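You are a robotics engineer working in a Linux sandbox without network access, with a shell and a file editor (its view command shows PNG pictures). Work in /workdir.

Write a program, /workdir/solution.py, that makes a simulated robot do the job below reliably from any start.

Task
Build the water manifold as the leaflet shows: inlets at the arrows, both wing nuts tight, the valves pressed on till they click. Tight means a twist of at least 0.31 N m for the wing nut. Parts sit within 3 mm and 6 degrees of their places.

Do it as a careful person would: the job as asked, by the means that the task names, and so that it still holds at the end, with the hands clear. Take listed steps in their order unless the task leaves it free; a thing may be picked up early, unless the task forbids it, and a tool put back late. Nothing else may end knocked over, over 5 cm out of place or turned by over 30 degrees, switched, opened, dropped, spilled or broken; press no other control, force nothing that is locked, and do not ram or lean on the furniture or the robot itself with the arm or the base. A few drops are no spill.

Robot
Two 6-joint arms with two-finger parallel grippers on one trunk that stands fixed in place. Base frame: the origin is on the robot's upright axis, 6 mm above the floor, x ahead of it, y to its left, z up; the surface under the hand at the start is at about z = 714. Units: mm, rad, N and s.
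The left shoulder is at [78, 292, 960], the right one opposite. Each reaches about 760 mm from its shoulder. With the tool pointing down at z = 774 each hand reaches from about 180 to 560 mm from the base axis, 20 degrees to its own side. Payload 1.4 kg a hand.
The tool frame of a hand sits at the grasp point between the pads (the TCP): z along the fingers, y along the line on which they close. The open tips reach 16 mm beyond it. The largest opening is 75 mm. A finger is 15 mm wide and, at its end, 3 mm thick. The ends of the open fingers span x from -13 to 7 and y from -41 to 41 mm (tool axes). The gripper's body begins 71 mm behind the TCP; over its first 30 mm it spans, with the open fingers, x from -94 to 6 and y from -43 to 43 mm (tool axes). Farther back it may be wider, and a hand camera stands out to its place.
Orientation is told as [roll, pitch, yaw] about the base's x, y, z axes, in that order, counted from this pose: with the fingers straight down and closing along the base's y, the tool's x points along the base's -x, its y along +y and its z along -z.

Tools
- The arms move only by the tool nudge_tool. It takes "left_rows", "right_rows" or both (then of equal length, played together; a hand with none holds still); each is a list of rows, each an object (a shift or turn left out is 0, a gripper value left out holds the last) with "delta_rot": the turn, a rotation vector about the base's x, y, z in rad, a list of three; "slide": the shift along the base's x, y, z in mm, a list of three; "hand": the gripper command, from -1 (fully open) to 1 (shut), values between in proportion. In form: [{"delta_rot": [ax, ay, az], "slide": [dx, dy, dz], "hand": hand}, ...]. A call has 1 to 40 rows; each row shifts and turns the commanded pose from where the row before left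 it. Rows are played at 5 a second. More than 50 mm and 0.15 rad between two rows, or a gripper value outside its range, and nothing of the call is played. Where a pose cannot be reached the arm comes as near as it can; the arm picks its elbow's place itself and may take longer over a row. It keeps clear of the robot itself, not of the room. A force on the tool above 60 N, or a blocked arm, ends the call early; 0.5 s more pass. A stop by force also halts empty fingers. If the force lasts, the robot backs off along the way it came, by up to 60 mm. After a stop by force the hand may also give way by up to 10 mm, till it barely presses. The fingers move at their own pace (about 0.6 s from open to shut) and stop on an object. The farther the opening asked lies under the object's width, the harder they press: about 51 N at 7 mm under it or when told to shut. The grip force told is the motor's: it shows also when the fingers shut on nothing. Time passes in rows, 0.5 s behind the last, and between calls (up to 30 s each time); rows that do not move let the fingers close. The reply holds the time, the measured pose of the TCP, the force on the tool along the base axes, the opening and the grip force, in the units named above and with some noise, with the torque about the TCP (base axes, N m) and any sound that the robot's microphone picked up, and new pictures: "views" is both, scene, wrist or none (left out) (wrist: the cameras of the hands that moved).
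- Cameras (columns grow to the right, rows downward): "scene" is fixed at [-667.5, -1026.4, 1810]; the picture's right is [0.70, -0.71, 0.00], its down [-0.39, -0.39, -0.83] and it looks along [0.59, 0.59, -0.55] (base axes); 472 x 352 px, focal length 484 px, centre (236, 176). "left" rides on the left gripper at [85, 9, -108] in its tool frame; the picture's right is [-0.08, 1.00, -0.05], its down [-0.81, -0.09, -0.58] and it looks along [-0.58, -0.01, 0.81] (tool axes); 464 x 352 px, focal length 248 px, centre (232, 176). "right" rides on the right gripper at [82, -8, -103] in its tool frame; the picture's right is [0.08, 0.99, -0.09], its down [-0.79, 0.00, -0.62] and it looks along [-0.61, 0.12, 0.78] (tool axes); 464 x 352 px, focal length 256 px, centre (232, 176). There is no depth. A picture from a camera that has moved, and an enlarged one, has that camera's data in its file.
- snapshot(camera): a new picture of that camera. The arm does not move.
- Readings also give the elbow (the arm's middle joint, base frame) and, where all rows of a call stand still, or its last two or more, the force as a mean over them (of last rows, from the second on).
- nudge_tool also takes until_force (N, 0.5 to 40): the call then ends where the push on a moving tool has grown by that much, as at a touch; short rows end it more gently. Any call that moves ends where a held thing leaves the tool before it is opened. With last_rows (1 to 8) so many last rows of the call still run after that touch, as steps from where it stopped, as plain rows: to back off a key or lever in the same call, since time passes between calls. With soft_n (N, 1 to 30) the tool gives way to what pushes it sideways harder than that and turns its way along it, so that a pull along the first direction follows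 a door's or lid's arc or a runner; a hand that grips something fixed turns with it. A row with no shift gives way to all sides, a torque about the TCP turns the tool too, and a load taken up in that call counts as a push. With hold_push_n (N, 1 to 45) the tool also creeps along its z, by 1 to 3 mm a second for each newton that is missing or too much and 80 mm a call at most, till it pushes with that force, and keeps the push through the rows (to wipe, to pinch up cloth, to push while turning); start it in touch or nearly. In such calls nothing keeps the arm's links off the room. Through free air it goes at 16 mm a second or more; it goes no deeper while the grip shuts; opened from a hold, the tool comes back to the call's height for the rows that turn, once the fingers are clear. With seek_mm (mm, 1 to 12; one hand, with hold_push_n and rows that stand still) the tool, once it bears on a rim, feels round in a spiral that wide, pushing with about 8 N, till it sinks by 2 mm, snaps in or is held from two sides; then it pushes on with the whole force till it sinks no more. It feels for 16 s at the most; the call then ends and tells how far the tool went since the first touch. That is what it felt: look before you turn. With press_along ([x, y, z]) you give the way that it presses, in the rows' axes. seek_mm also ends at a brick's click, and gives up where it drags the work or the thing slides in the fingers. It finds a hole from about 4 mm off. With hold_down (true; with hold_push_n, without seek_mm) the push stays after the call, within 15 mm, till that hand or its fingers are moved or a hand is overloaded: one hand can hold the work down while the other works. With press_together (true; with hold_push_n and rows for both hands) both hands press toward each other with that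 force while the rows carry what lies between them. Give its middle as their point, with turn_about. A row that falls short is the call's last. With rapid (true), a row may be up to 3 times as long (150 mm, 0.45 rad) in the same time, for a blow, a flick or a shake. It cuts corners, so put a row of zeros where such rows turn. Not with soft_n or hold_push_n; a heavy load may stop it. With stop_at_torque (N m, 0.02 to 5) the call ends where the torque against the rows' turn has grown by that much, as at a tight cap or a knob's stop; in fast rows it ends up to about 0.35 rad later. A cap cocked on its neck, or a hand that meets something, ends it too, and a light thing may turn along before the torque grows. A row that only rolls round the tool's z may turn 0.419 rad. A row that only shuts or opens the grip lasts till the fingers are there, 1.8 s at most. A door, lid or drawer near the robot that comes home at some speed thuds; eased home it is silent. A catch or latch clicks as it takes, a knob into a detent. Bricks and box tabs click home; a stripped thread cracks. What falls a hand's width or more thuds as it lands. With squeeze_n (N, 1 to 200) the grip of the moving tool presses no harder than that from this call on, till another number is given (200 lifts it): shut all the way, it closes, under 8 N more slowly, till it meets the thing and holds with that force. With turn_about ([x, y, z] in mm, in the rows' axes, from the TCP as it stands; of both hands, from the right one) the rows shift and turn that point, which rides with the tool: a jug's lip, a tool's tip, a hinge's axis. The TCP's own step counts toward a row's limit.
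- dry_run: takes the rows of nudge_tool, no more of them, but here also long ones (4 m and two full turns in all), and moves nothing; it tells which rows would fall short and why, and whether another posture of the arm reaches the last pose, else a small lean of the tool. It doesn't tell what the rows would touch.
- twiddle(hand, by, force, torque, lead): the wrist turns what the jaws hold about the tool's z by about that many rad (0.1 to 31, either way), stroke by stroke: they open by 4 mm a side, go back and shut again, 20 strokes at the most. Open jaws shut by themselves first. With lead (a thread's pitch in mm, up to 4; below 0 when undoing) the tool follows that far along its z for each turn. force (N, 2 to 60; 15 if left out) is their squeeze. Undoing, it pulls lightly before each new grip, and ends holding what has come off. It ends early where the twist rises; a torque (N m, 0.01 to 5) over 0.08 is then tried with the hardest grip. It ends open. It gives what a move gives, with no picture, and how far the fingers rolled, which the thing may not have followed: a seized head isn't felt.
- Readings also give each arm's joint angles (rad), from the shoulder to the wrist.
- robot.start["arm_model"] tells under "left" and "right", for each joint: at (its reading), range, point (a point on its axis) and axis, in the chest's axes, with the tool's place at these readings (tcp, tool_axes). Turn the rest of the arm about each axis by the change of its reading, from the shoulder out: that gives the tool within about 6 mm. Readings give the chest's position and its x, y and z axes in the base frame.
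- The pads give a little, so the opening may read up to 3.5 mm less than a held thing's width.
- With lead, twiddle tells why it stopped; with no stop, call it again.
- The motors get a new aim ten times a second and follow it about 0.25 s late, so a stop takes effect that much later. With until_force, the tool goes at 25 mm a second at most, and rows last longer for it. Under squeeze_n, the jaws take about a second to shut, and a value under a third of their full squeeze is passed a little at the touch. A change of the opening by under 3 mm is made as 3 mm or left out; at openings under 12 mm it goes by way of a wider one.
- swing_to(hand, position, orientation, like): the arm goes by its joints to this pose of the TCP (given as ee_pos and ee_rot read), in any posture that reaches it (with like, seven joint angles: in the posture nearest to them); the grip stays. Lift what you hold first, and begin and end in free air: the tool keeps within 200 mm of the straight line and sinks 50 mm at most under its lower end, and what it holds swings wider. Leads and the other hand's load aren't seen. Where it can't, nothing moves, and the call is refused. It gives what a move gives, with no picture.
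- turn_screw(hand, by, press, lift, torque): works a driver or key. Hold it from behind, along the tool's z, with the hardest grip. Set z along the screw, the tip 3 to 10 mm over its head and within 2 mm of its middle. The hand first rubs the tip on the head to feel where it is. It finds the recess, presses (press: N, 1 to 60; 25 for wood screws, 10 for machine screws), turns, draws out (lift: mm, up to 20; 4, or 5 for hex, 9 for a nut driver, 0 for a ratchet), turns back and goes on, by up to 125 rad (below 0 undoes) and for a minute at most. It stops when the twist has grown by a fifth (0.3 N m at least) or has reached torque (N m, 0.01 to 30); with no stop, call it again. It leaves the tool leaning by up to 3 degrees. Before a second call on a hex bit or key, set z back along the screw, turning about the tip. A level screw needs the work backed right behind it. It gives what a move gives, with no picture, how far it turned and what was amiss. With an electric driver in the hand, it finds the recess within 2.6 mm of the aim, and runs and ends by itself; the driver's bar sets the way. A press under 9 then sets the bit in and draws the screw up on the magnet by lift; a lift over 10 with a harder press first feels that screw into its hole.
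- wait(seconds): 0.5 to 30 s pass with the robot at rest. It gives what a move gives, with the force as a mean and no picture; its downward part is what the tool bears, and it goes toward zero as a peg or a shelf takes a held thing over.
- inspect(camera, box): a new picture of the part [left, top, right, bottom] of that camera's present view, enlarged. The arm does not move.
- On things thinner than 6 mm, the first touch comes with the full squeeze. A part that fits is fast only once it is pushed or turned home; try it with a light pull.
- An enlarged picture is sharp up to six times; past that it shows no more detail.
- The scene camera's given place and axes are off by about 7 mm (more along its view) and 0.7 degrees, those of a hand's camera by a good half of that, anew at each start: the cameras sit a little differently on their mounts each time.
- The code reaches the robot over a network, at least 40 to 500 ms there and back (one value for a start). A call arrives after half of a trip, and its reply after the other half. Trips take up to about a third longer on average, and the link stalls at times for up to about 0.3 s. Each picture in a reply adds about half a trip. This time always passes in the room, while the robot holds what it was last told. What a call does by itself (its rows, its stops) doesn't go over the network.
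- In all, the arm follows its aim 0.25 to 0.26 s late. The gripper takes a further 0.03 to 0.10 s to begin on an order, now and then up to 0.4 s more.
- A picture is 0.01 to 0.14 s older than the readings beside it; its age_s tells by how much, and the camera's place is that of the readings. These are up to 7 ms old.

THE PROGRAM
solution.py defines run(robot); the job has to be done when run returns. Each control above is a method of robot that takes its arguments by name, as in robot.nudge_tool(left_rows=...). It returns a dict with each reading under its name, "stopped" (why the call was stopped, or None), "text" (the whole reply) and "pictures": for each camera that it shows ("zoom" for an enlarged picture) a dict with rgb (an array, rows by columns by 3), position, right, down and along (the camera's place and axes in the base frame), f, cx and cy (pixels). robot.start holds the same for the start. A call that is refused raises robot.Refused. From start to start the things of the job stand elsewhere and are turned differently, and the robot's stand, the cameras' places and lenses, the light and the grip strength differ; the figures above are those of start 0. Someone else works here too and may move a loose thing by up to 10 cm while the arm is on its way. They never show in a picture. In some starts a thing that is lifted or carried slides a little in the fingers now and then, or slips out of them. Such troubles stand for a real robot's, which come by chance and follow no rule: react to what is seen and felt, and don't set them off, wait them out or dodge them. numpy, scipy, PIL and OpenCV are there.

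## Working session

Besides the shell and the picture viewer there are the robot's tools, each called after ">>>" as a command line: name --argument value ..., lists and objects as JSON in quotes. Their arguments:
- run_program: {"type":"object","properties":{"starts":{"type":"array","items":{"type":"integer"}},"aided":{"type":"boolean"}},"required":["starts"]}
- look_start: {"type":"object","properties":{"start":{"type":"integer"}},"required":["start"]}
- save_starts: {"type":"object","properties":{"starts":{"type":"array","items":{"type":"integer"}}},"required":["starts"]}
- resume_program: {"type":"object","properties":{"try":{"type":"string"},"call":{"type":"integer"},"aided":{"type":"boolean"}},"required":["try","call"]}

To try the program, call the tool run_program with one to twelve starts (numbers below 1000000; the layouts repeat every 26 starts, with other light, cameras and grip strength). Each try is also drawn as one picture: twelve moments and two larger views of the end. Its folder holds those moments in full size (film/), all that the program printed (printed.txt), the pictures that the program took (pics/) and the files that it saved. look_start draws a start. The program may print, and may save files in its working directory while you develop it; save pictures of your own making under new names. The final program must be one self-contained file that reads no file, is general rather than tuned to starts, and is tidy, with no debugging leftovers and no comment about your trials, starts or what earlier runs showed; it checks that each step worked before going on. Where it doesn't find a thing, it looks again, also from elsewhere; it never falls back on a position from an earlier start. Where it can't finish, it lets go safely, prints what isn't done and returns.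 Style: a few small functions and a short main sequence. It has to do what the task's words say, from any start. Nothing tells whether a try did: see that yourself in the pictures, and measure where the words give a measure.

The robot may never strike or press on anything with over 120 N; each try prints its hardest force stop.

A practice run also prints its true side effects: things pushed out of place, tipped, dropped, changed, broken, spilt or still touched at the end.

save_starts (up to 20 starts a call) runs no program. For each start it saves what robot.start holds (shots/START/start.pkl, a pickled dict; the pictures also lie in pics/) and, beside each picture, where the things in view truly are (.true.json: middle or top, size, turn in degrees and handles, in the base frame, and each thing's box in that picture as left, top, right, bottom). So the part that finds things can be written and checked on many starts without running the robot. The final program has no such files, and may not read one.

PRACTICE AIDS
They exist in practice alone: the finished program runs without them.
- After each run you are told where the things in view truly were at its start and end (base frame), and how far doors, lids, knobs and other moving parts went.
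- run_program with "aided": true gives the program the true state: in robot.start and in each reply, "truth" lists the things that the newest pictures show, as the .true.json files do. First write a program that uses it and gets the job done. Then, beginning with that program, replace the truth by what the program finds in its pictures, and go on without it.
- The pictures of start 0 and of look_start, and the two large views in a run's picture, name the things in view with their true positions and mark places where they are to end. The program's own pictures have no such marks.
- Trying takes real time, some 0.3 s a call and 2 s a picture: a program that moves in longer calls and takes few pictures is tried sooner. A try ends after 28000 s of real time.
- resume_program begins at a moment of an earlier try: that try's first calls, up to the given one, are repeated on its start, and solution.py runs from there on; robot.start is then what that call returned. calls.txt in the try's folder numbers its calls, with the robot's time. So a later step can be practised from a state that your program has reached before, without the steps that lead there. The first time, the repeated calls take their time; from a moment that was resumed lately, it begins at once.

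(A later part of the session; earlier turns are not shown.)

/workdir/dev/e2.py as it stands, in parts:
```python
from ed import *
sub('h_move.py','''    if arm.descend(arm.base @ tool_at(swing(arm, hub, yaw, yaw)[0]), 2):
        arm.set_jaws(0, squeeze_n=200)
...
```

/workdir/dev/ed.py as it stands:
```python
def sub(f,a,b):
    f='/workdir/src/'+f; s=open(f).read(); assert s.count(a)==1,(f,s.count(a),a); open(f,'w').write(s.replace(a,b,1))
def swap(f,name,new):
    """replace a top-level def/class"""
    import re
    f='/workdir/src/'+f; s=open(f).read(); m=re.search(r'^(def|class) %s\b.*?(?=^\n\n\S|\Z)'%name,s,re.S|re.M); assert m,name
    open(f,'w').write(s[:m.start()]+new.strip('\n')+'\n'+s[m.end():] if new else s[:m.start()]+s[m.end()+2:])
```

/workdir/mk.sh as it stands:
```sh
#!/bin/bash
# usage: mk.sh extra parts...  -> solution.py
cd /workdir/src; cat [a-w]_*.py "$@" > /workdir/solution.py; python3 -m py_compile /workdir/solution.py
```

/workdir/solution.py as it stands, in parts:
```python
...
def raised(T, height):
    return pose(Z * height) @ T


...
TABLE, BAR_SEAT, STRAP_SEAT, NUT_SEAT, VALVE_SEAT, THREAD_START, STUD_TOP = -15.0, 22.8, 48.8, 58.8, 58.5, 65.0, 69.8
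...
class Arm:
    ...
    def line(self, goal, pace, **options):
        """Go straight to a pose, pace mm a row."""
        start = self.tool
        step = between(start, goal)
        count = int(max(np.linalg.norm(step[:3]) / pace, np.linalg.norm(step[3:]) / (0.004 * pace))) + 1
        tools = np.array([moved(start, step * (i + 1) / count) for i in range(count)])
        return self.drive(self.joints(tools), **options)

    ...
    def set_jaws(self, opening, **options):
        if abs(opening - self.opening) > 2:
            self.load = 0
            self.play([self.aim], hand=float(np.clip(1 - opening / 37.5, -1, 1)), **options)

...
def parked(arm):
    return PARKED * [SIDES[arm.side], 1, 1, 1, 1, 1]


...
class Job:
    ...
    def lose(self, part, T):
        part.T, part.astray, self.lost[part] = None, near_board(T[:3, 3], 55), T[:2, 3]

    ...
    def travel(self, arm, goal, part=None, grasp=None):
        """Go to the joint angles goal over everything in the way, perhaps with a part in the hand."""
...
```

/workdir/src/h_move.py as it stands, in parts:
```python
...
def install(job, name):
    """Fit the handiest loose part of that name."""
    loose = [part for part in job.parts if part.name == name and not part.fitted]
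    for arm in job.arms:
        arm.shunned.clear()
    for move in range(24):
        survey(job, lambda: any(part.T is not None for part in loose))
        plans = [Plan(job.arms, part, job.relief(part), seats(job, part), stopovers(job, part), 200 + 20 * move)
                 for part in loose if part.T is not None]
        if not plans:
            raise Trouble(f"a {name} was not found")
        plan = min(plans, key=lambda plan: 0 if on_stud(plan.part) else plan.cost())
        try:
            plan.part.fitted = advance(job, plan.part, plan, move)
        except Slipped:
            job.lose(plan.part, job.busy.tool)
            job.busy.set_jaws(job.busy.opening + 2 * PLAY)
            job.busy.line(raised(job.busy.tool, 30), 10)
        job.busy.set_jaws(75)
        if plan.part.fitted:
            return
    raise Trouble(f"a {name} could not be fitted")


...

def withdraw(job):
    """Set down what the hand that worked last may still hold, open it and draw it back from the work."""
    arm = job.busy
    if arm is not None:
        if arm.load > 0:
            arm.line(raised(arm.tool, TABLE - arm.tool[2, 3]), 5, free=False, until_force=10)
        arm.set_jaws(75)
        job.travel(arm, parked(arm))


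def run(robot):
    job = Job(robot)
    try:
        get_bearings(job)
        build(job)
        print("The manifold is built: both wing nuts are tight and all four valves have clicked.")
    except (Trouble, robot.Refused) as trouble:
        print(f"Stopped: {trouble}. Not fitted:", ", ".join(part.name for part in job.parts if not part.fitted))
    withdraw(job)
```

>>> run_program --starts '[184,186,190,193,194,195,196,198,200,202,204,205]'

```text
start 184: the program ran to its end; ended at 1977 s after 1017 calls; force stops 0; side effects: none; picture: runs/055_start184/film.png
truly, at the start (base frame, mm): red manifold bar middle [421.0, 71.0, 755.0], turned 175.0 degrees; blue manifold bar middle [384.0, -338.0, 755.0], turned 175.0 degrees; clamp strap middle [489.0, 109.0, 745.0], turned -95.0 degrees; clamp strap middle [428.0, -404.0, 742.0], turned -73.0 degrees; wing nut middle [352.0, 250.0, 724.0], turned -111.0 degrees; wing nut middle [291.0, -407.0, 739.0], turned 7.0 degrees; red valve middle [422.0, 272.0, 727.0], turned 94.0 degrees; red valve middle [495.0, 236.0, 734.0], turned 102.0 degrees; blue valve middle [399.0, -473.0, 759.0], turned -98.0 degrees; blue valve middle [457.0, -466.0, 759.0], turned -82.0 degrees; manifold backboard middle [402.0, -134.0, 767.0], turned -95.0 degrees; manifold job board middle [402.0, -134.0, 729.0], turned -95.0 degrees
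truly, at the end (base frame, mm): red manifold bar middle [446.0, -130.0, 778.0], turned -95.0 degrees; blue manifold bar middle [362.0, -122.0, 778.0], turned -95.0 degrees; clamp strap middle [411.0, -40.0, 785.0], turned -96.0 degrees; clamp strap middle [393.0, -229.0, 785.0], turned -95.0 degrees; wing nut middle [412.0, -40.0, 800.0], turned 130.0 degrees; wing nut middle [394.0, -229.0, 800.0], turned -109.0 degrees; red valve middle [436.0, -182.0, 816.0], turned -95.0 degrees; red valve middle [444.0, -93.0, 816.0], turned -95.0 degrees; blue valve middle [352.0, -174.0, 816.0], turned -96.0 degrees; blue valve middle [360.0, -84.0, 816.0], turned -95.0 degrees; manifold backboard middle [403.0, -134.0, 767.0], turned -95.0 degrees
The manifold is built: both wing nuts are tight and all four valves have clicked.

start 186: the program ran to its end; ended at 2568 s after 1144 calls; force stops 0; side effects: none; picture: runs/055_start186/film.png
truly, at the start (base frame, mm): red manifold bar middle [416.0, 129.0, 761.0], turned -176.0 degrees; blue manifold bar middle [443.0, -280.0, 761.0], turned -176.0 degrees; clamp strap middle [452.0, 204.0, 750.0], turned 92.0 degrees; clamp strap middle [497.0, -331.0, 750.0], turned -92.0 degrees; wing nut middle [348.0, 297.0, 730.0], turned -123.0 degrees; wing nut middle [359.0, -329.0, 745.0], turned -25.0 degrees; red valve middle [423.0, 277.0, 747.0], turned -6.0 degrees; red valve middle [477.0, 309.0, 738.0], turned 97.0 degrees; blue valve middle [472.0, -407.0, 764.0], turned -99.0 degrees; blue valve middle [582.0, -480.0, 732.0], turned 124.0 degrees; manifold backboard middle [429.0, -75.0, 772.0], turned -86.0 degrees; manifold job board middle [429.0, -75.0, 735.0], turned -86.0 degrees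; work light middle [200.0, -763.0, 891.0], turned -40.0 degrees
truly, at the end (base frame, mm): red manifold bar middle [470.0, -63.0, 784.0], turned -86.0 degrees; blue manifold bar middle [387.0, -69.0, 784.0], turned -86.0 degrees; clamp strap middle [423.0, 20.0, 791.0], turned 93.0 degrees; clamp strap middle [435.0, -170.0, 791.0], turned -86.0 degrees; wing nut middle [423.0, 20.0, 806.0], turned 127.0 degrees; wing nut middle [435.0, -170.0, 806.0], turned -121.0 degrees; red valve middle [469.0, -117.0, 821.0], turned -85.0 degrees; red valve middle [463.0, -27.0, 821.0], turned -86.0 degrees; blue valve middle [385.0, -122.0, 821.0], turned -86.0 degrees; blue valve middle [379.0, -32.0, 821.0], turned -85.0 degrees
The manifold is built: both wing nuts are tight and all four valves have clicked.

start 190: the program ran to its end; ended at 2043 s after 1062 calls; force stops 0; side effects: none; picture: runs/055_start190/film.png
truly, at the start (base frame, mm): red manifold bar middle [442.0, -229.0, 754.0], turned 179.0 degrees; blue manifold bar middle [447.0, 181.0, 754.0], turned 179.0 degrees; clamp strap middle [473.0, 244.0, 743.0], turned 101.0 degrees; clamp strap middle [457.0, -289.0, 742.0], turned 97.0 degrees; wing nut middle [376.0, 307.0, 738.0], turned -27.0 degrees; wing nut middle [357.0, -318.0, 738.0], turned 14.0 degrees; red valve middle [485.0, 369.0, 725.0], turned -38.0 degrees; red valve middle [594.0, 362.0, 725.0], turned 19.0 degrees; blue valve middle [468.0, -362.0, 757.0], turned -96.0 degrees; blue valve middle [627.0, -342.0, 725.0], turned 162.0 degrees; manifold backboard middle [445.0, -24.0, 765.0], turned -91.0 degrees; manifold job board middle [445.0, -24.0, 728.0], turned -91.0 degrees; manifold leaflet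 middle [692.0, -57.0, 848.0], turned -91.0 degrees
truly, at the end (base frame, mm): red manifold bar middle [486.0, -15.0, 777.0], turned -91.0 degrees; blue manifold bar middle [403.0, -16.0, 777.0], turned -91.0 degrees; clamp strap middle [446.0, 71.0, 784.0], turned 89.0 degrees; clamp strap middle [444.0, -119.0, 784.0], turned 89.0 degrees; wing nut middle [446.0, 71.0, 799.0], turned 41.0 degrees; wing nut middle [443.0, -119.0, 799.0], turned 27.0 degrees; red valve middle [482.0, 22.0, 814.0], turned -90.0 degrees; red valve middle [481.0, -68.0, 814.0], turned -91.0 degrees; blue valve middle [397.0, -69.0, 814.0], turned -90.0 degrees; blue valve middle [398.0, 21.0, 814.0], turned -90.0 degrees; work light middle [164.0, -692.0, 884.0], turned -45.0 degrees
The manifold is built: both wing nuts are tight and all four valves have clicked.

start 193: the program ran to its end; ended at 2353 s after 1151 calls; force stops 0; side effects: none; picture: runs/055_start193/film.png
truly, at the start (base frame, mm): red manifold bar middle [408.0, 257.0, 764.0], turned -179.0 degrees; blue manifold bar middle [413.0, -153.0, 764.0], turned -179.0 degrees; clamp strap middle [430.0, 306.0, 754.0], turned 86.0 degrees; clamp strap middle [459.0, -209.0, 754.0], turned 90.0 degrees; wing nut middle [368.0, 424.0, 733.0], turned -145.0 degrees; wing nut middle [324.0, -229.0, 748.0], turned -165.0 degrees; red valve middle [411.0, 361.0, 751.0], turned -45.0 degrees; red valve middle [516.0, 449.0, 742.0], turned 117.0 degrees; blue valve middle [392.0, -256.0, 751.0], turned -169.0 degrees; blue valve middle [537.0, -283.0, 750.0], turned 80.0 degrees; work light middle [146.0, -623.0, 895.0], turned -43.0 degrees; manifold backboard middle [410.0, 52.0, 776.0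], turned -89.0 degrees; manifold job board middle [410.0, 52.0, 738.0], turned -89.0 degrees
truly, at the end (base frame, mm): red manifold bar middle [450.0, 62.0, 787.0], turned -89.0 degrees; blue manifold bar middle [366.0, 60.0, 787.0], turned -89.0 degrees; clamp strap middle [407.0, 148.0, 795.0], turned 91.0 degrees; clamp strap middle [409.0, -42.0, 795.0], turned 91.0 degrees; wing nut middle [406.0, 148.0, 809.0], turned -134.0 degrees; wing nut middle [409.0, -42.0, 809.0], turned -88.0 degrees; red valve middle [444.0, 99.0, 825.0], turned -90.0 degrees; red valve middle [446.0, 9.0, 825.0], turned -89.0 degrees; blue valve middle [362.0, 7.0, 825.0], turned -90.0 degrees; blue valve middle [360.0, 97.0, 825.0], turned -90.0 degrees; work light battery middle [52.0, -726.0, 1041.0], turned -43.0 degrees; work light middle [146.0, -623.0, 895.0], turned -43.0 degrees
The manifold is built: both wing nuts are tight and all four valves have clicked.

start 194: the program ran to its end; ended at 2041 s after 1038 calls; force stops 0; side effects: none; picture: runs/055_start194/film.png
truly, at the start (base frame, mm): red manifold bar middle [416.0, 204.0, 763.0], turned -177.0 degrees; blue manifold bar middle [436.0, -206.0, 763.0], turned -177.0 degrees; clamp strap middle [458.0, 263.0, 753.0], turned 93.0 degrees; clamp strap middle [487.0, -276.0, 750.0], turned 106.0 degrees; wing nut middle [364.0, 292.0, 747.0], turned 96.0 degrees; wing nut middle [331.0, -293.0, 747.0], turned 22.0 degrees; red valve middle [436.0, 360.0, 749.0], turned 65.0 degrees; red valve middle [565.0, 309.0, 735.0], turned 10.0 degrees; blue valve middle [462.0, -342.0, 767.0], turned -106.0 degrees; blue valve middle [619.0, -272.0, 735.0], turned -146.0 degrees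; manifold backboard middle [426.0, -1.0, 774.0], turned -87.0 degrees; work light middle [186.0, -685.0, 893.0], turned -41.0 degrees; manifold job board middle [426.0, -1.0, 737.0], turned -87.0 degrees
truly, at the end (base frame, mm): red manifold bar middle [467.0, 8.0, 786.0], turned -87.0 degrees; blue manifold bar middle [383.0, 6.0, 786.0], turned -87.0 degrees; clamp strap middle [422.0, 94.0, 793.0], turned 92.0 degrees; wing nut middle [421.0, 94.0, 808.0], turned 49.0 degrees; red valve middle [460.0, 45.0, 824.0], turned -87.0 degrees; red valve middle [465.0, -45.0, 824.0], turned -88.0 degrees; blue valve middle [377.0, 43.0, 824.0], turned -87.0 degrees; work light middle [186.0, -685.0, 893.0], turned -41.0 degrees
The manifold is built: both wing nuts are tight and all four valves have clicked.

start 195: the program ran to its end; ended at 2248 s after 1232 calls; force stops 0; side effects: none; picture: runs/055_start195/film.png
truly, at the start (base frame, mm): red manifold bar middle [392.0, 212.0, 755.0], turned -177.0 degrees; blue manifold bar middle [416.0, -197.0, 755.0], turned -177.0 degrees; clamp strap middle [424.0, 282.0, 745.0], turned 95.0 degrees; clamp strap middle [442.0, -250.0, 743.0], turned 110.0 degrees; wing nut middle [315.0, 387.0, 724.0], turned 155.0 degrees; wing nut middle [315.0, -261.0, 739.0], turned -150.0 degrees; red valve middle [439.0, 425.0, 727.0], turned 180.0 degrees; red valve middle [522.0, 378.0, 731.0], turned 48.0 degrees; blue valve middle [458.0, -297.0, 759.0], turned -81.0 degrees; blue valve middle [560.0, -301.0, 739.0], turned 25.0 degrees; manifold backboard middle [404.0, 8.0, 766.0], turned -87.0 degrees; manifold job board middle [404.0, 8.0, 729.0], turned -87.0 degrees
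truly, at the end (base frame, mm): red manifold bar middle [445.0, 19.0, 778.0], turned -87.0 degrees; blue manifold bar middle [362.0, 15.0, 778.0], turned -86.0 degrees; clamp strap middle [398.0, 104.0, 785.0], turned 93.0 degrees; clamp strap middle [410.0, -86.0, 785.0], turned 93.0 degrees; wing nut middle [398.0, 104.0, 800.0], turned 124.0 degrees; wing nut middle [410.0, -86.0, 800.0], turned 103.0 degrees; red valve middle [443.0, -35.0, 816.0], turned -85.0 degrees; red valve middle [438.0, 55.0, 816.0], turned -87.0 degrees; blue valve middle [360.0, -38.0, 816.0], turned -86.0 degrees; blue valve middle [354.0, 52.0, 816.0], turned -88.0 degrees; work light middle [170.0, -679.0, 885.0], turned -41.0 degrees
The manifold is built: both wing nuts are tight and all four valves have clicked.

start 196: the program ran to its end; ended at 2222 s after 1099 calls; force stops 0; side effects: none; picture: runs/055_start196/film.png
truly, at the start (base frame, mm): red manifold bar middle [399.0, -241.0, 750.0], turned 176.0 degrees; blue manifold bar middle [426.0, 169.0, 750.0], turned 176.0 degrees; clamp strap middle [480.0, 235.0, 740.0], turned 88.0 degrees; clamp strap middle [434.0, -322.0, 736.0], turned 95.0 degrees; wing nut middle [347.0, 345.0, 719.0], turned -164.0 degrees; wing nut middle [328.0, -282.0, 734.0], turned 59.0 degrees; red valve middle [460.0, 381.0, 722.0], turned -120.0 degrees; red valve middle [552.0, 281.0, 739.0], turned -1.0 degrees; blue valve middle [411.0, -381.0, 754.0], turned -88.0 degrees; blue valve middle [496.0, -347.0, 739.0], turned 62.0 degrees; manifold backboard middle [413.0, -36.0, 762.0], turned -94.0 degrees; manifold job board middle [413.0, -36.0, 724.0], turned -94.0 degrees
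truly, at the end (base frame, mm): red manifold bar middle [456.0, -30.0, 773.0], turned -94.0 degrees; blue manifold bar middle [372.0, -25.0, 773.0], turned -94.0 degrees; clamp strap middle [420.0, 59.0, 780.0], turned 86.0 degrees; clamp strap middle [406.0, -131.0, 780.0], turned 86.0 degrees; wing nut middle [419.0, 59.0, 795.0], turned 49.0 degrees; wing nut middle [406.0, -131.0, 795.0], turned 120.0 degrees; red valve middle [454.0, 8.0, 811.0], turned -95.0 degrees; red valve middle [447.0, -82.0, 811.0], turned -94.0 degrees; blue valve middle [363.0, -78.0, 811.0], turned -94.0 degrees; blue valve middle [369.0, 12.0, 811.0], turned -95.0 degrees
The manifold is built: both wing nuts are tight and all four valves have clicked.

start 198: the program ran to its end; ended at 1867 s after 991 calls; force stops 0; side effects: none; picture: runs/055_start198/film.png
truly, at the start (base frame, mm): red manifold bar middle [458.0, 232.0, 754.0], turned 175.0 degrees; blue manifold bar middle [420.0, -176.0, 754.0], turned 175.0 degrees; clamp strap middle [514.0, 274.0, 744.0], turned 93.0 degrees; clamp strap middle [460.0, -237.0, 744.0], turned 85.0 degrees; wing nut middle [350.0, 330.0, 738.0], turned 141.0 degrees; wing nut middle [311.0, -253.0, 738.0], turned 53.0 degrees; red valve middle [479.0, 368.0, 741.0], turned 116.0 degrees; red valve middle [554.0, 352.0, 742.0], turned -41.0 degrees; blue valve middle [410.0, -273.0, 741.0], turned 32.0 degrees; blue valve middle [487.0, -290.0, 758.0], turned -105.0 degrees; manifold backboard middle [439.0, 28.0, 765.0], turned -95.0 degrees; manifold job board middle [439.0, 28.0, 728.0], turned -95.0 degrees; work light middle [105.0, -615.0, 884.0], turned -49.0 degrees
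truly, at the end (base frame, mm): red manifold bar middle [482.0, 32.0, 777.0], turned -95.0 degrees; blue manifold bar middle [399.0, 41.0, 777.0], turned -95.0 degrees; clamp strap middle [448.0, 123.0, 784.0], turned 84.0 degrees; clamp strap middle [431.0, -66.0, 784.0], turned 84.0 degrees; wing nut middle [449.0, 123.0, 799.0], turned 46.0 degrees; wing nut middle [431.0, -66.0, 799.0], turned 107.0 degrees; red valve middle [472.0, -20.0, 815.0], turned -96.0 degrees; red valve middle [481.0, 70.0, 815.0], turned -95.0 degrees; blue valve middle [397.0, 79.0, 815.0], turned -96.0 degrees; blue valve middle [389.0, -11.0, 815.0], turned -95.0 degrees; work light middle [105.0, -615.0, 884.0], turned -49.0 degrees
The manifold is built: both wing nuts are tight and all four valves have clicked.

start 200: the program ran to its end; ended at 2457 s after 1066 calls; force stops 0; side effects: none; picture: runs/055_start200/film.png
truly, at the start (base frame, mm): red manifold bar middle [457.0, -235.0, 760.0], turned -180.0 degrees; blue manifold bar middle [455.0, 175.0, 760.0], turned -180.0 degrees; clamp strap middle [499.0, 233.0, 749.0], turned -90.0 degrees; clamp strap middle [499.0, -312.0, 746.0], turned -73.0 degrees; wing nut middle [375.0, 338.0, 732.0], turned -41.0 degrees; wing nut middle [389.0, -326.0, 743.0], turned -9.0 degrees; red valve middle [479.0, 348.0, 740.0], turned 43.0 degrees; red valve middle [561.0, 348.0, 738.0], turned 88.0 degrees; blue valve middle [463.0, -362.0, 763.0], turned -74.0 degrees; blue valve middle [573.0, -394.0, 744.0], turned -61.0 degrees; manifold backboard middle [456.0, -30.0, 771.0], turned -90.0 degrees; manifold job board middle [456.0, -30.0, 734.0], turned -90.0 degrees; work light middle [187.0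, -703.0, 890.0], turned -44.0 degrees; work light battery middle [93.0, -805.0, 1036.0], turned -44.0 degrees
truly, at the end (base frame, mm): red manifold bar middle [498.0, -20.0, 783.0], turned -90.0 degrees; blue manifold bar middle [414.0, -21.0, 783.0], turned -90.0 degrees; clamp strap middle [455.0, 66.0, 790.0], turned -90.0 degrees; clamp strap middle [456.0, -124.0, 790.0], turned -90.0 degrees; wing nut middle [456.0, 66.0, 804.0], turned 121.0 degrees; wing nut middle [456.0, -124.0, 804.0], turned -79.0 degrees; red valve middle [493.0, 17.0, 820.0], turned -91.0 degrees; red valve middle [494.0, -74.0, 820.0], turned -89.0 degrees; blue valve middle [409.0, -74.0, 820.0], turned -90.0 degrees; blue valve middle [408.0, 16.0, 820.0], turned -90.0 degrees; work light battery middle [93.0, -805.0, 1036.0], turned -44.0 degrees; work light middle [187.0, -703.0, 890.0], turned -44.0 degrees
The manifold is built: both wing nuts are tight and all four valves have clicked.

start 202: the program ran to its end; ended at 2264 s after 1128 calls; force stops 0; side effects: none; picture: runs/055_start202/film.png
truly, at the start (base frame, mm): red manifold bar middle [405.0, 96.0, 755.0], turned 177.0 degrees; blue manifold bar middle [386.0, -313.0, 755.0], turned 177.0 degrees; clamp strap middle [454.0, 141.0, 744.0], turned -86.0 degrees; clamp strap middle [425.0, -396.0, 741.0], turned -80.0 degrees; wing nut middle [304.0, 214.0, 738.0], turned -32.0 degrees; wing nut middle [276.0, -345.0, 738.0], turned 178.0 degrees; red valve middle [435.0, 234.0, 741.0], turned -93.0 degrees; red valve middle [496.0, 223.0, 742.0], turned 3.0 degrees; blue valve middle [389.0, -448.0, 758.0], turned -90.0 degrees; blue valve middle [541.0, -454.0, 726.0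], turned -17.0 degrees
truly, at the end (base frame, mm): red manifold bar middle [439.0, -102.0, 778.0], turned -93.0 degrees; blue manifold bar middle [355.0, -97.0, 778.0], turned -93.0 degrees; clamp strap middle [400.0, -14.0, 785.0], turned -93.0 degrees; clamp strap middle [392.0, -204.0, 785.0], turned -93.0 degrees; wing nut middle [401.0, -14.0, 799.0], turned 15.0 degrees; wing nut middle [392.0, -203.0, 799.0], turned -116.0 degrees; red valve middle [431.0, -154.0, 815.0], turned -93.0 degrees; red valve middle [436.0, -64.0, 815.0], turned -93.0 degrees; blue valve middle [348.0, -150.0, 815.0], turned -93.0 degrees; blue valve middle [352.0, -60.0, 815.0], turned -93.0 degrees; manifold backboard middle [397.0, -108.0, 766.0], turned -93.0 degrees
The manifold is built: both wing nuts are tight and all four valves have clicked.

start 204: the program ran to its end; ended at 2118 s after 1096 calls; force stops 0; side effects: none; picture: runs/055_start204/film.png
truly, at the start (base frame, mm): red manifold bar middle [414.0, -195.0, 766.0], turned 4.0 degrees; blue manifold bar middle [387.0, 214.0, 766.0], turned -176.0 degrees; clamp strap middle [406.0, 266.0, 753.0], turned 90.0 degrees; clamp strap middle [441.0, -265.0, 753.0], turned 85.0 degrees; wing nut middle [281.0, 315.0, 749.0], turned 84.0 degrees; wing nut middle [327.0, -261.0, 749.0], turned 48.0 degrees; red valve middle [448.0, 370.0, 752.0], turned 32.0 degrees; red valve middle [493.0, 432.0, 737.0], turned 119.0 degrees; blue valve middle [452.0, -310.0, 769.0], turned -86.0 degrees; blue valve middle [548.0, -398.0, 737.0], turned 98.0 degrees; manifold backboard middle [401.0, 9.0, 777.0], turned -86.0 degrees; manifold job board middle [401.0, 9.0, 740.0], turned -86.0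 degrees; manifold leaflet middle [652.0, 26.0, 860.0], turned -86.0 degrees
truly, at the end (base frame, mm): red manifold bar middle [442.0, 22.0, 788.0], turned -86.0 degrees; blue manifold bar middle [359.0, 16.0, 788.0], turned -86.0 degrees; clamp strap middle [395.0, 105.0, 796.0], turned 93.0 degrees; clamp strap middle [408.0, -84.0, 796.0], turned 93.0 degrees; wing nut middle [395.0, 105.0, 810.0], turned 29.0 degrees; wing nut middle [407.0, -84.0, 810.0], turned -159.0 degrees; red valve middle [441.0, -31.0, 826.0], turned -85.0 degrees; red valve middle [435.0, 59.0, 826.0], turned -87.0 degrees; blue valve middle [357.0, -37.0, 826.0], turned -86.0 degrees; blue valve middle [351.0, 53.0, 826.0], turned -87.0 degrees; work light battery middle [84.0, -786.0, 1042.0], turned -40.0 degrees; work light middle [172.0, -679.0, 896.0], turned -40.0 degrees
truly, parts that move: work light battery release button slides from 0 (shut) to 3 (open) mm: -0 at the start, -0 to -0 on the way, -0 at the end
The manifold is built: both wing nuts are tight and all four valves have clicked.

start 205: the program ran to its end; ended at 2221 s after 1139 calls; force stops 0; side effects: none; picture: runs/055_start205/film.png
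truly, at the start (base frame, mm): red manifold bar middle [417.0, 100.0, 768.0], turned 177.0 degrees; blue manifold bar middle [442.0, -311.0, 768.0], turned 179.0 degrees; clamp strap middle [497.0, 155.0, 758.0], turned -91.0 degrees; clamp strap middle [481.0, -360.0, 758.0], turned 87.0 degrees; wing nut middle [434.0, 276.0, 737.0], turned -61.0 degrees; wing nut middle [378.0, -365.0, 752.0], turned 77.0 degrees; red valve middle [481.0, 240.0, 772.0], turned -87.0 degrees; red valve middle [512.0, 282.0, 740.0], turned -1.0 degrees; blue valve middle [473.0, -412.0, 772.0], turned -74.0 degrees; blue valve middle [539.0, -430.0, 772.0], turned -78.0 degrees; manifold backboard middle [446.0, -106.0, 780.0], turned -91.0 degrees; manifold job board middle [446.0, -106.0, 742.0], turned -91.0 degrees; work light middle [159.0, -771.0, 899.0], turned -45.0 degrees
truly, at the end (base frame, mm): red manifold bar middle [490.0, -99.0, 791.0], turned -91.0 degrees; blue manifold bar middle [405.0, -97.0, 791.0], turned -91.0 degrees; clamp strap middle [450.0, -12.0, 799.0], turned -92.0 degrees; clamp strap middle [446.0, -202.0, 799.0], turned 88.0 degrees; wing nut middle [449.0, -12.0, 813.0], turned 106.0 degrees; wing nut middle [445.0, -202.0, 813.0], turned 94.0 degrees; red valve middle [485.0, -62.0, 829.0], turned -92.0 degrees; red valve middle [484.0, -152.0, 829.0], turned -91.0 degrees; blue valve middle [399.0, -150.0, 829.0], turned -91.0 degrees; blue valve middle [401.0, -60.0, 829.0], turned -91.0 degrees
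The manifold is built: both wing nuts are tight and all four valves have clicked.
```

```bash
cd /workdir && cp solution.py old/solution_055.py; ls runs/055_start194 runs/055_start194/film; ls runs/055_start194/pics | tail -8; tail -5 runs/055_start194/calls.txt | cut -c1-250; grep -c . runs/055_start194/calls.txt; grep -i -m5 "left the\|snap\|stopped\|heard" runs/055_start194/calls.txt | cut -c1-250
```

```text
runs/055_start194:
calls.txt
film
film.png
pics
printed.txt
solution.py

runs/055_start194/film:
00_0s.png
01_58s.png
02_107s.png
03_179s.png
04_287s.png
05_449s.png
06_737s.png
07_916s.png
08_1135s.png
09_1405s.png
10_1729s.png
11_2041s.png
979_zoom.json
979_zoom.png
981_right.json
981_right.png
982_zoom.json
982_zoom.png
997_zoom.json
997_zoom.png
1034 2031.2 s nudge_tool
1035 2032.3 s nudge_tool
1036 2032.5 s snapshot
1037 2032.8 s inspect
1038 2041.4 s nudge_tool
1038
4 13.4 s snapshot
6 16.3 s snapshot
8 19.8 s snapshot
10 24.8 s snapshot
12 32.9 s snapshot
```

View /workdir/runs/055_start194/film.png

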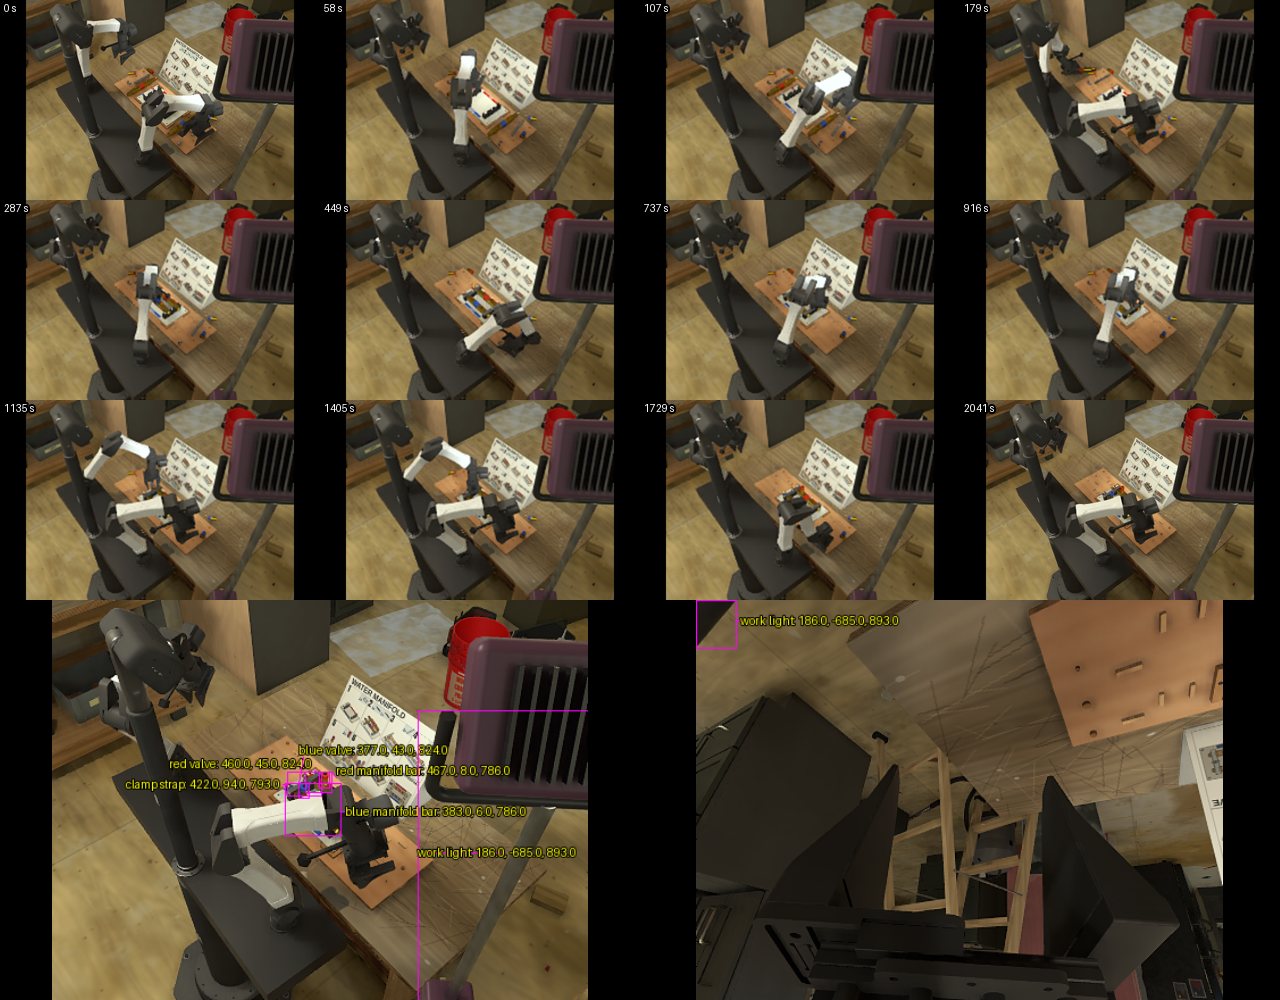

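```bash
cd /workdir && ls runs/055_start194/pics | grep png | sort -n | tail -14 | tr '\n' ' '; python3 - <<'E'
import glob,cv2,numpy as np,os
fs=sorted([f for f in glob.glob('/workdir/runs/055_start194/pics/*.png') if 'zoom' not in f],key=lambda f:int(os.path.basename(f).split('_')[0]))[-4:]
ims=[cv2.resize(cv2.imread(f),None,fx=1.4,fy=1.4,interpolation=cv2.INTER_CUBIC) for f in fs]
cv2.imwrite('/workdir/pics/m.png',np.vstack([np.hstack(ims[:2]),np.hstack(ims[2:])])); print(fs)
E
```

```text
1055_right.png 1056_zoom.png 1064_right.png 1065_zoom.png 1068_zoom.png 1073_right.png 1074_zoom.png 1077_right.png 1078_zoom.png 1080_right.png 1081_zoom.png 1093_zoom.png 1104_right.png 1105_zoom.png ['/workdir/runs/055_start194/pics/1073_right.png', '/workdir/runs/055_start194/pics/1077_right.png', '/workdir/runs/055_start194/pics/1080_right.png', '/workdir/runs/055_start194/pics/1104_right.png']
```

View /workdir/pics/m.png

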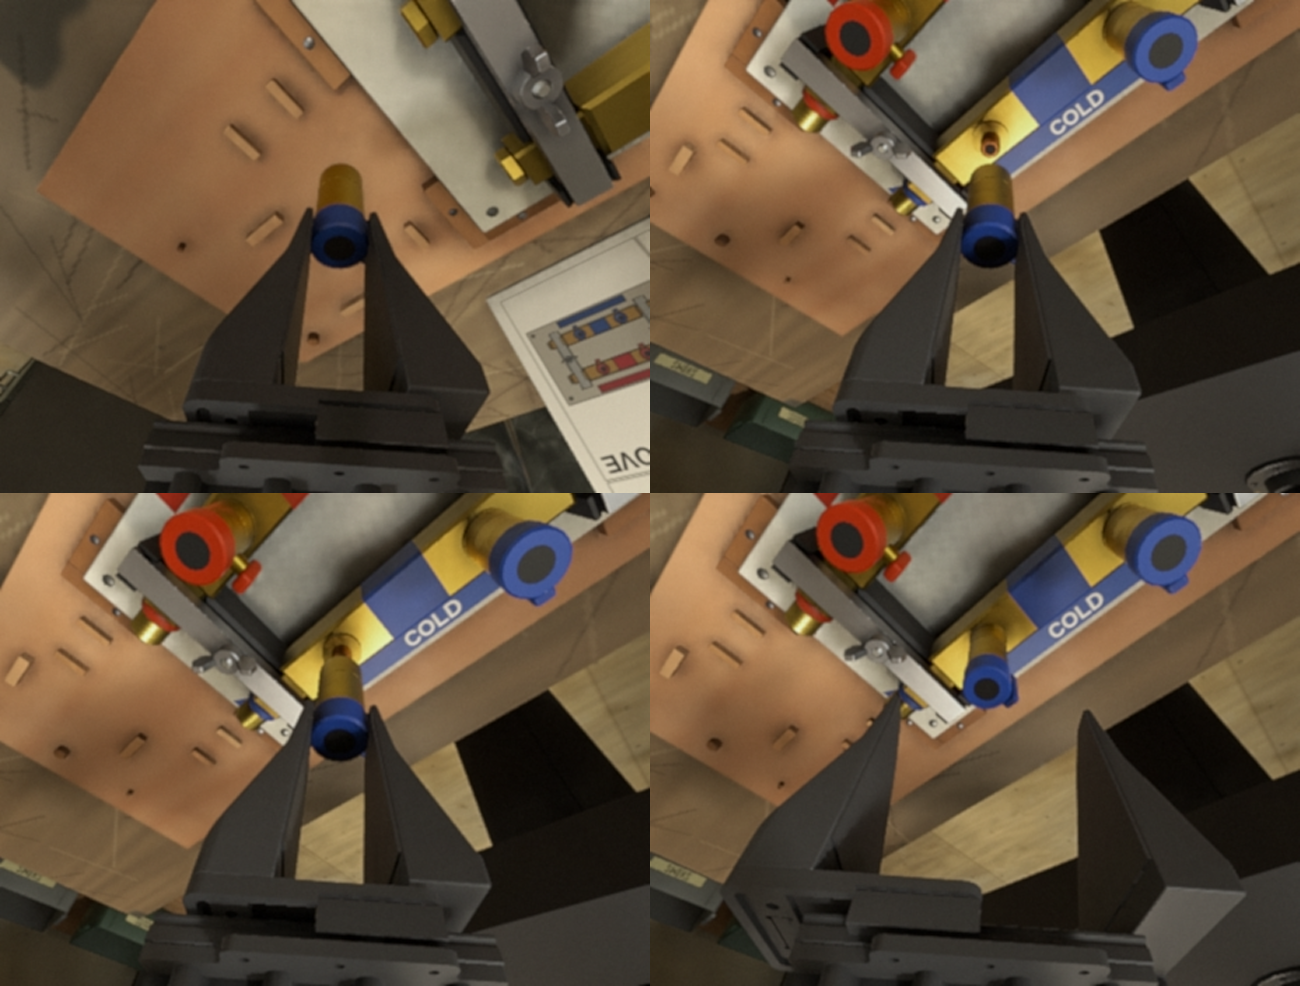

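```bash
cd /workdir && mkdir -p old/src_055 && cp src/*.py old/src_055/ && cd dev && python3 - <<'E'
from ed import *
sub('h_move.py',"""        except Slipped:
            job.lose(plan.part, job.busy.tool)
""","""        except Slipped:
            print(f"A {name} slipped from the fingers; looking for it.")
            job.lose(plan.part, job.busy.tool)
""")
swap('h_move.py','withdraw','''
def withdraw(job):
    """Set down what the hand that worked last may still hold, open it and draw it back from the work."""
    arm = job.busy
    if arm is None:
        return
    if arm.load > 0:
        with contextlib.suppress(Slipped):
            arm.line(raised(arm.tool, TABLE - arm.tool[2, 3]), 5, free=False, until_force=10)
    arm.set_jaws(75)
    job.travel(arm, parked(arm))
''')
sub('h_move.py',"""if not part.fitted))
    withdraw(job)
""","""if not part.fitted))
    finally:
        withdraw(job)
""")
E
cd .. && ./mk.sh && awk 'length>120' solution.py | wc -l; tail -48 solution.py; md5sum solution.py; python3 -c "print([(n,n%26) for n in (1041,2083,3125,4167,5209,6250,7297,8326,9375,10419,11461,12505)])"
```

```text
0
        job.busy.set_jaws(75)
        if plan.part.fitted:
            return
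    raise Trouble(f"a {name} could not be fitted")


# ---------------------------------------------------------------- the job

def get_bearings(job):
    """Find the backboard with both cameras, then the leaflet and the parts."""
    left, right = job.arms
    for arm in job.arms:
        arm.move(parked(arm))
    find_board(left)
    find_leaflet(job, left)
    left.move(parked(left))
    find_board(right)
    job.busy, looks = right, itertools.count()
    survey(job, lambda: next(looks) == len(LOOKOUTS) or len(job.placed()) == len(job.parts))


def build(job):
    for name in [part.name for part in job.parts if not part.fitted]:
        install(job, name)


def withdraw(job):
    """Set down what the hand that worked last may still hold, open it and draw it back from the work."""
    arm = job.busy
    if arm is None:
        return
    if arm.load > 0:
        with contextlib.suppress(Slipped):
            arm.line(raised(arm.tool, TABLE - arm.tool[2, 3]), 5, free=False, until_force=10)
    arm.set_jaws(75)
    job.travel(arm, parked(arm))


def run(robot):
    job = Job(robot)
    try:
        get_bearings(job)
        build(job)
        print("The manifold is built: both wing nuts are tight and all four valves have clicked.")
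    except (Trouble, robot.Refused) as trouble:
        print(f"Stopped: {trouble}. Not fitted:", ", ".join(part.name for part in job.parts if not part.fitted))
    finally:
        withdraw(job)
39b4e756308791e424d5e29636439540  solution.py
[(1041, 1), (2083, 3), (3125, 5), (4167, 7), (5209, 9), (6250, 10), (7297, 17), (8326, 6), (9375, 15), (10419, 19), (11461, 21), (12505, 25)]
```

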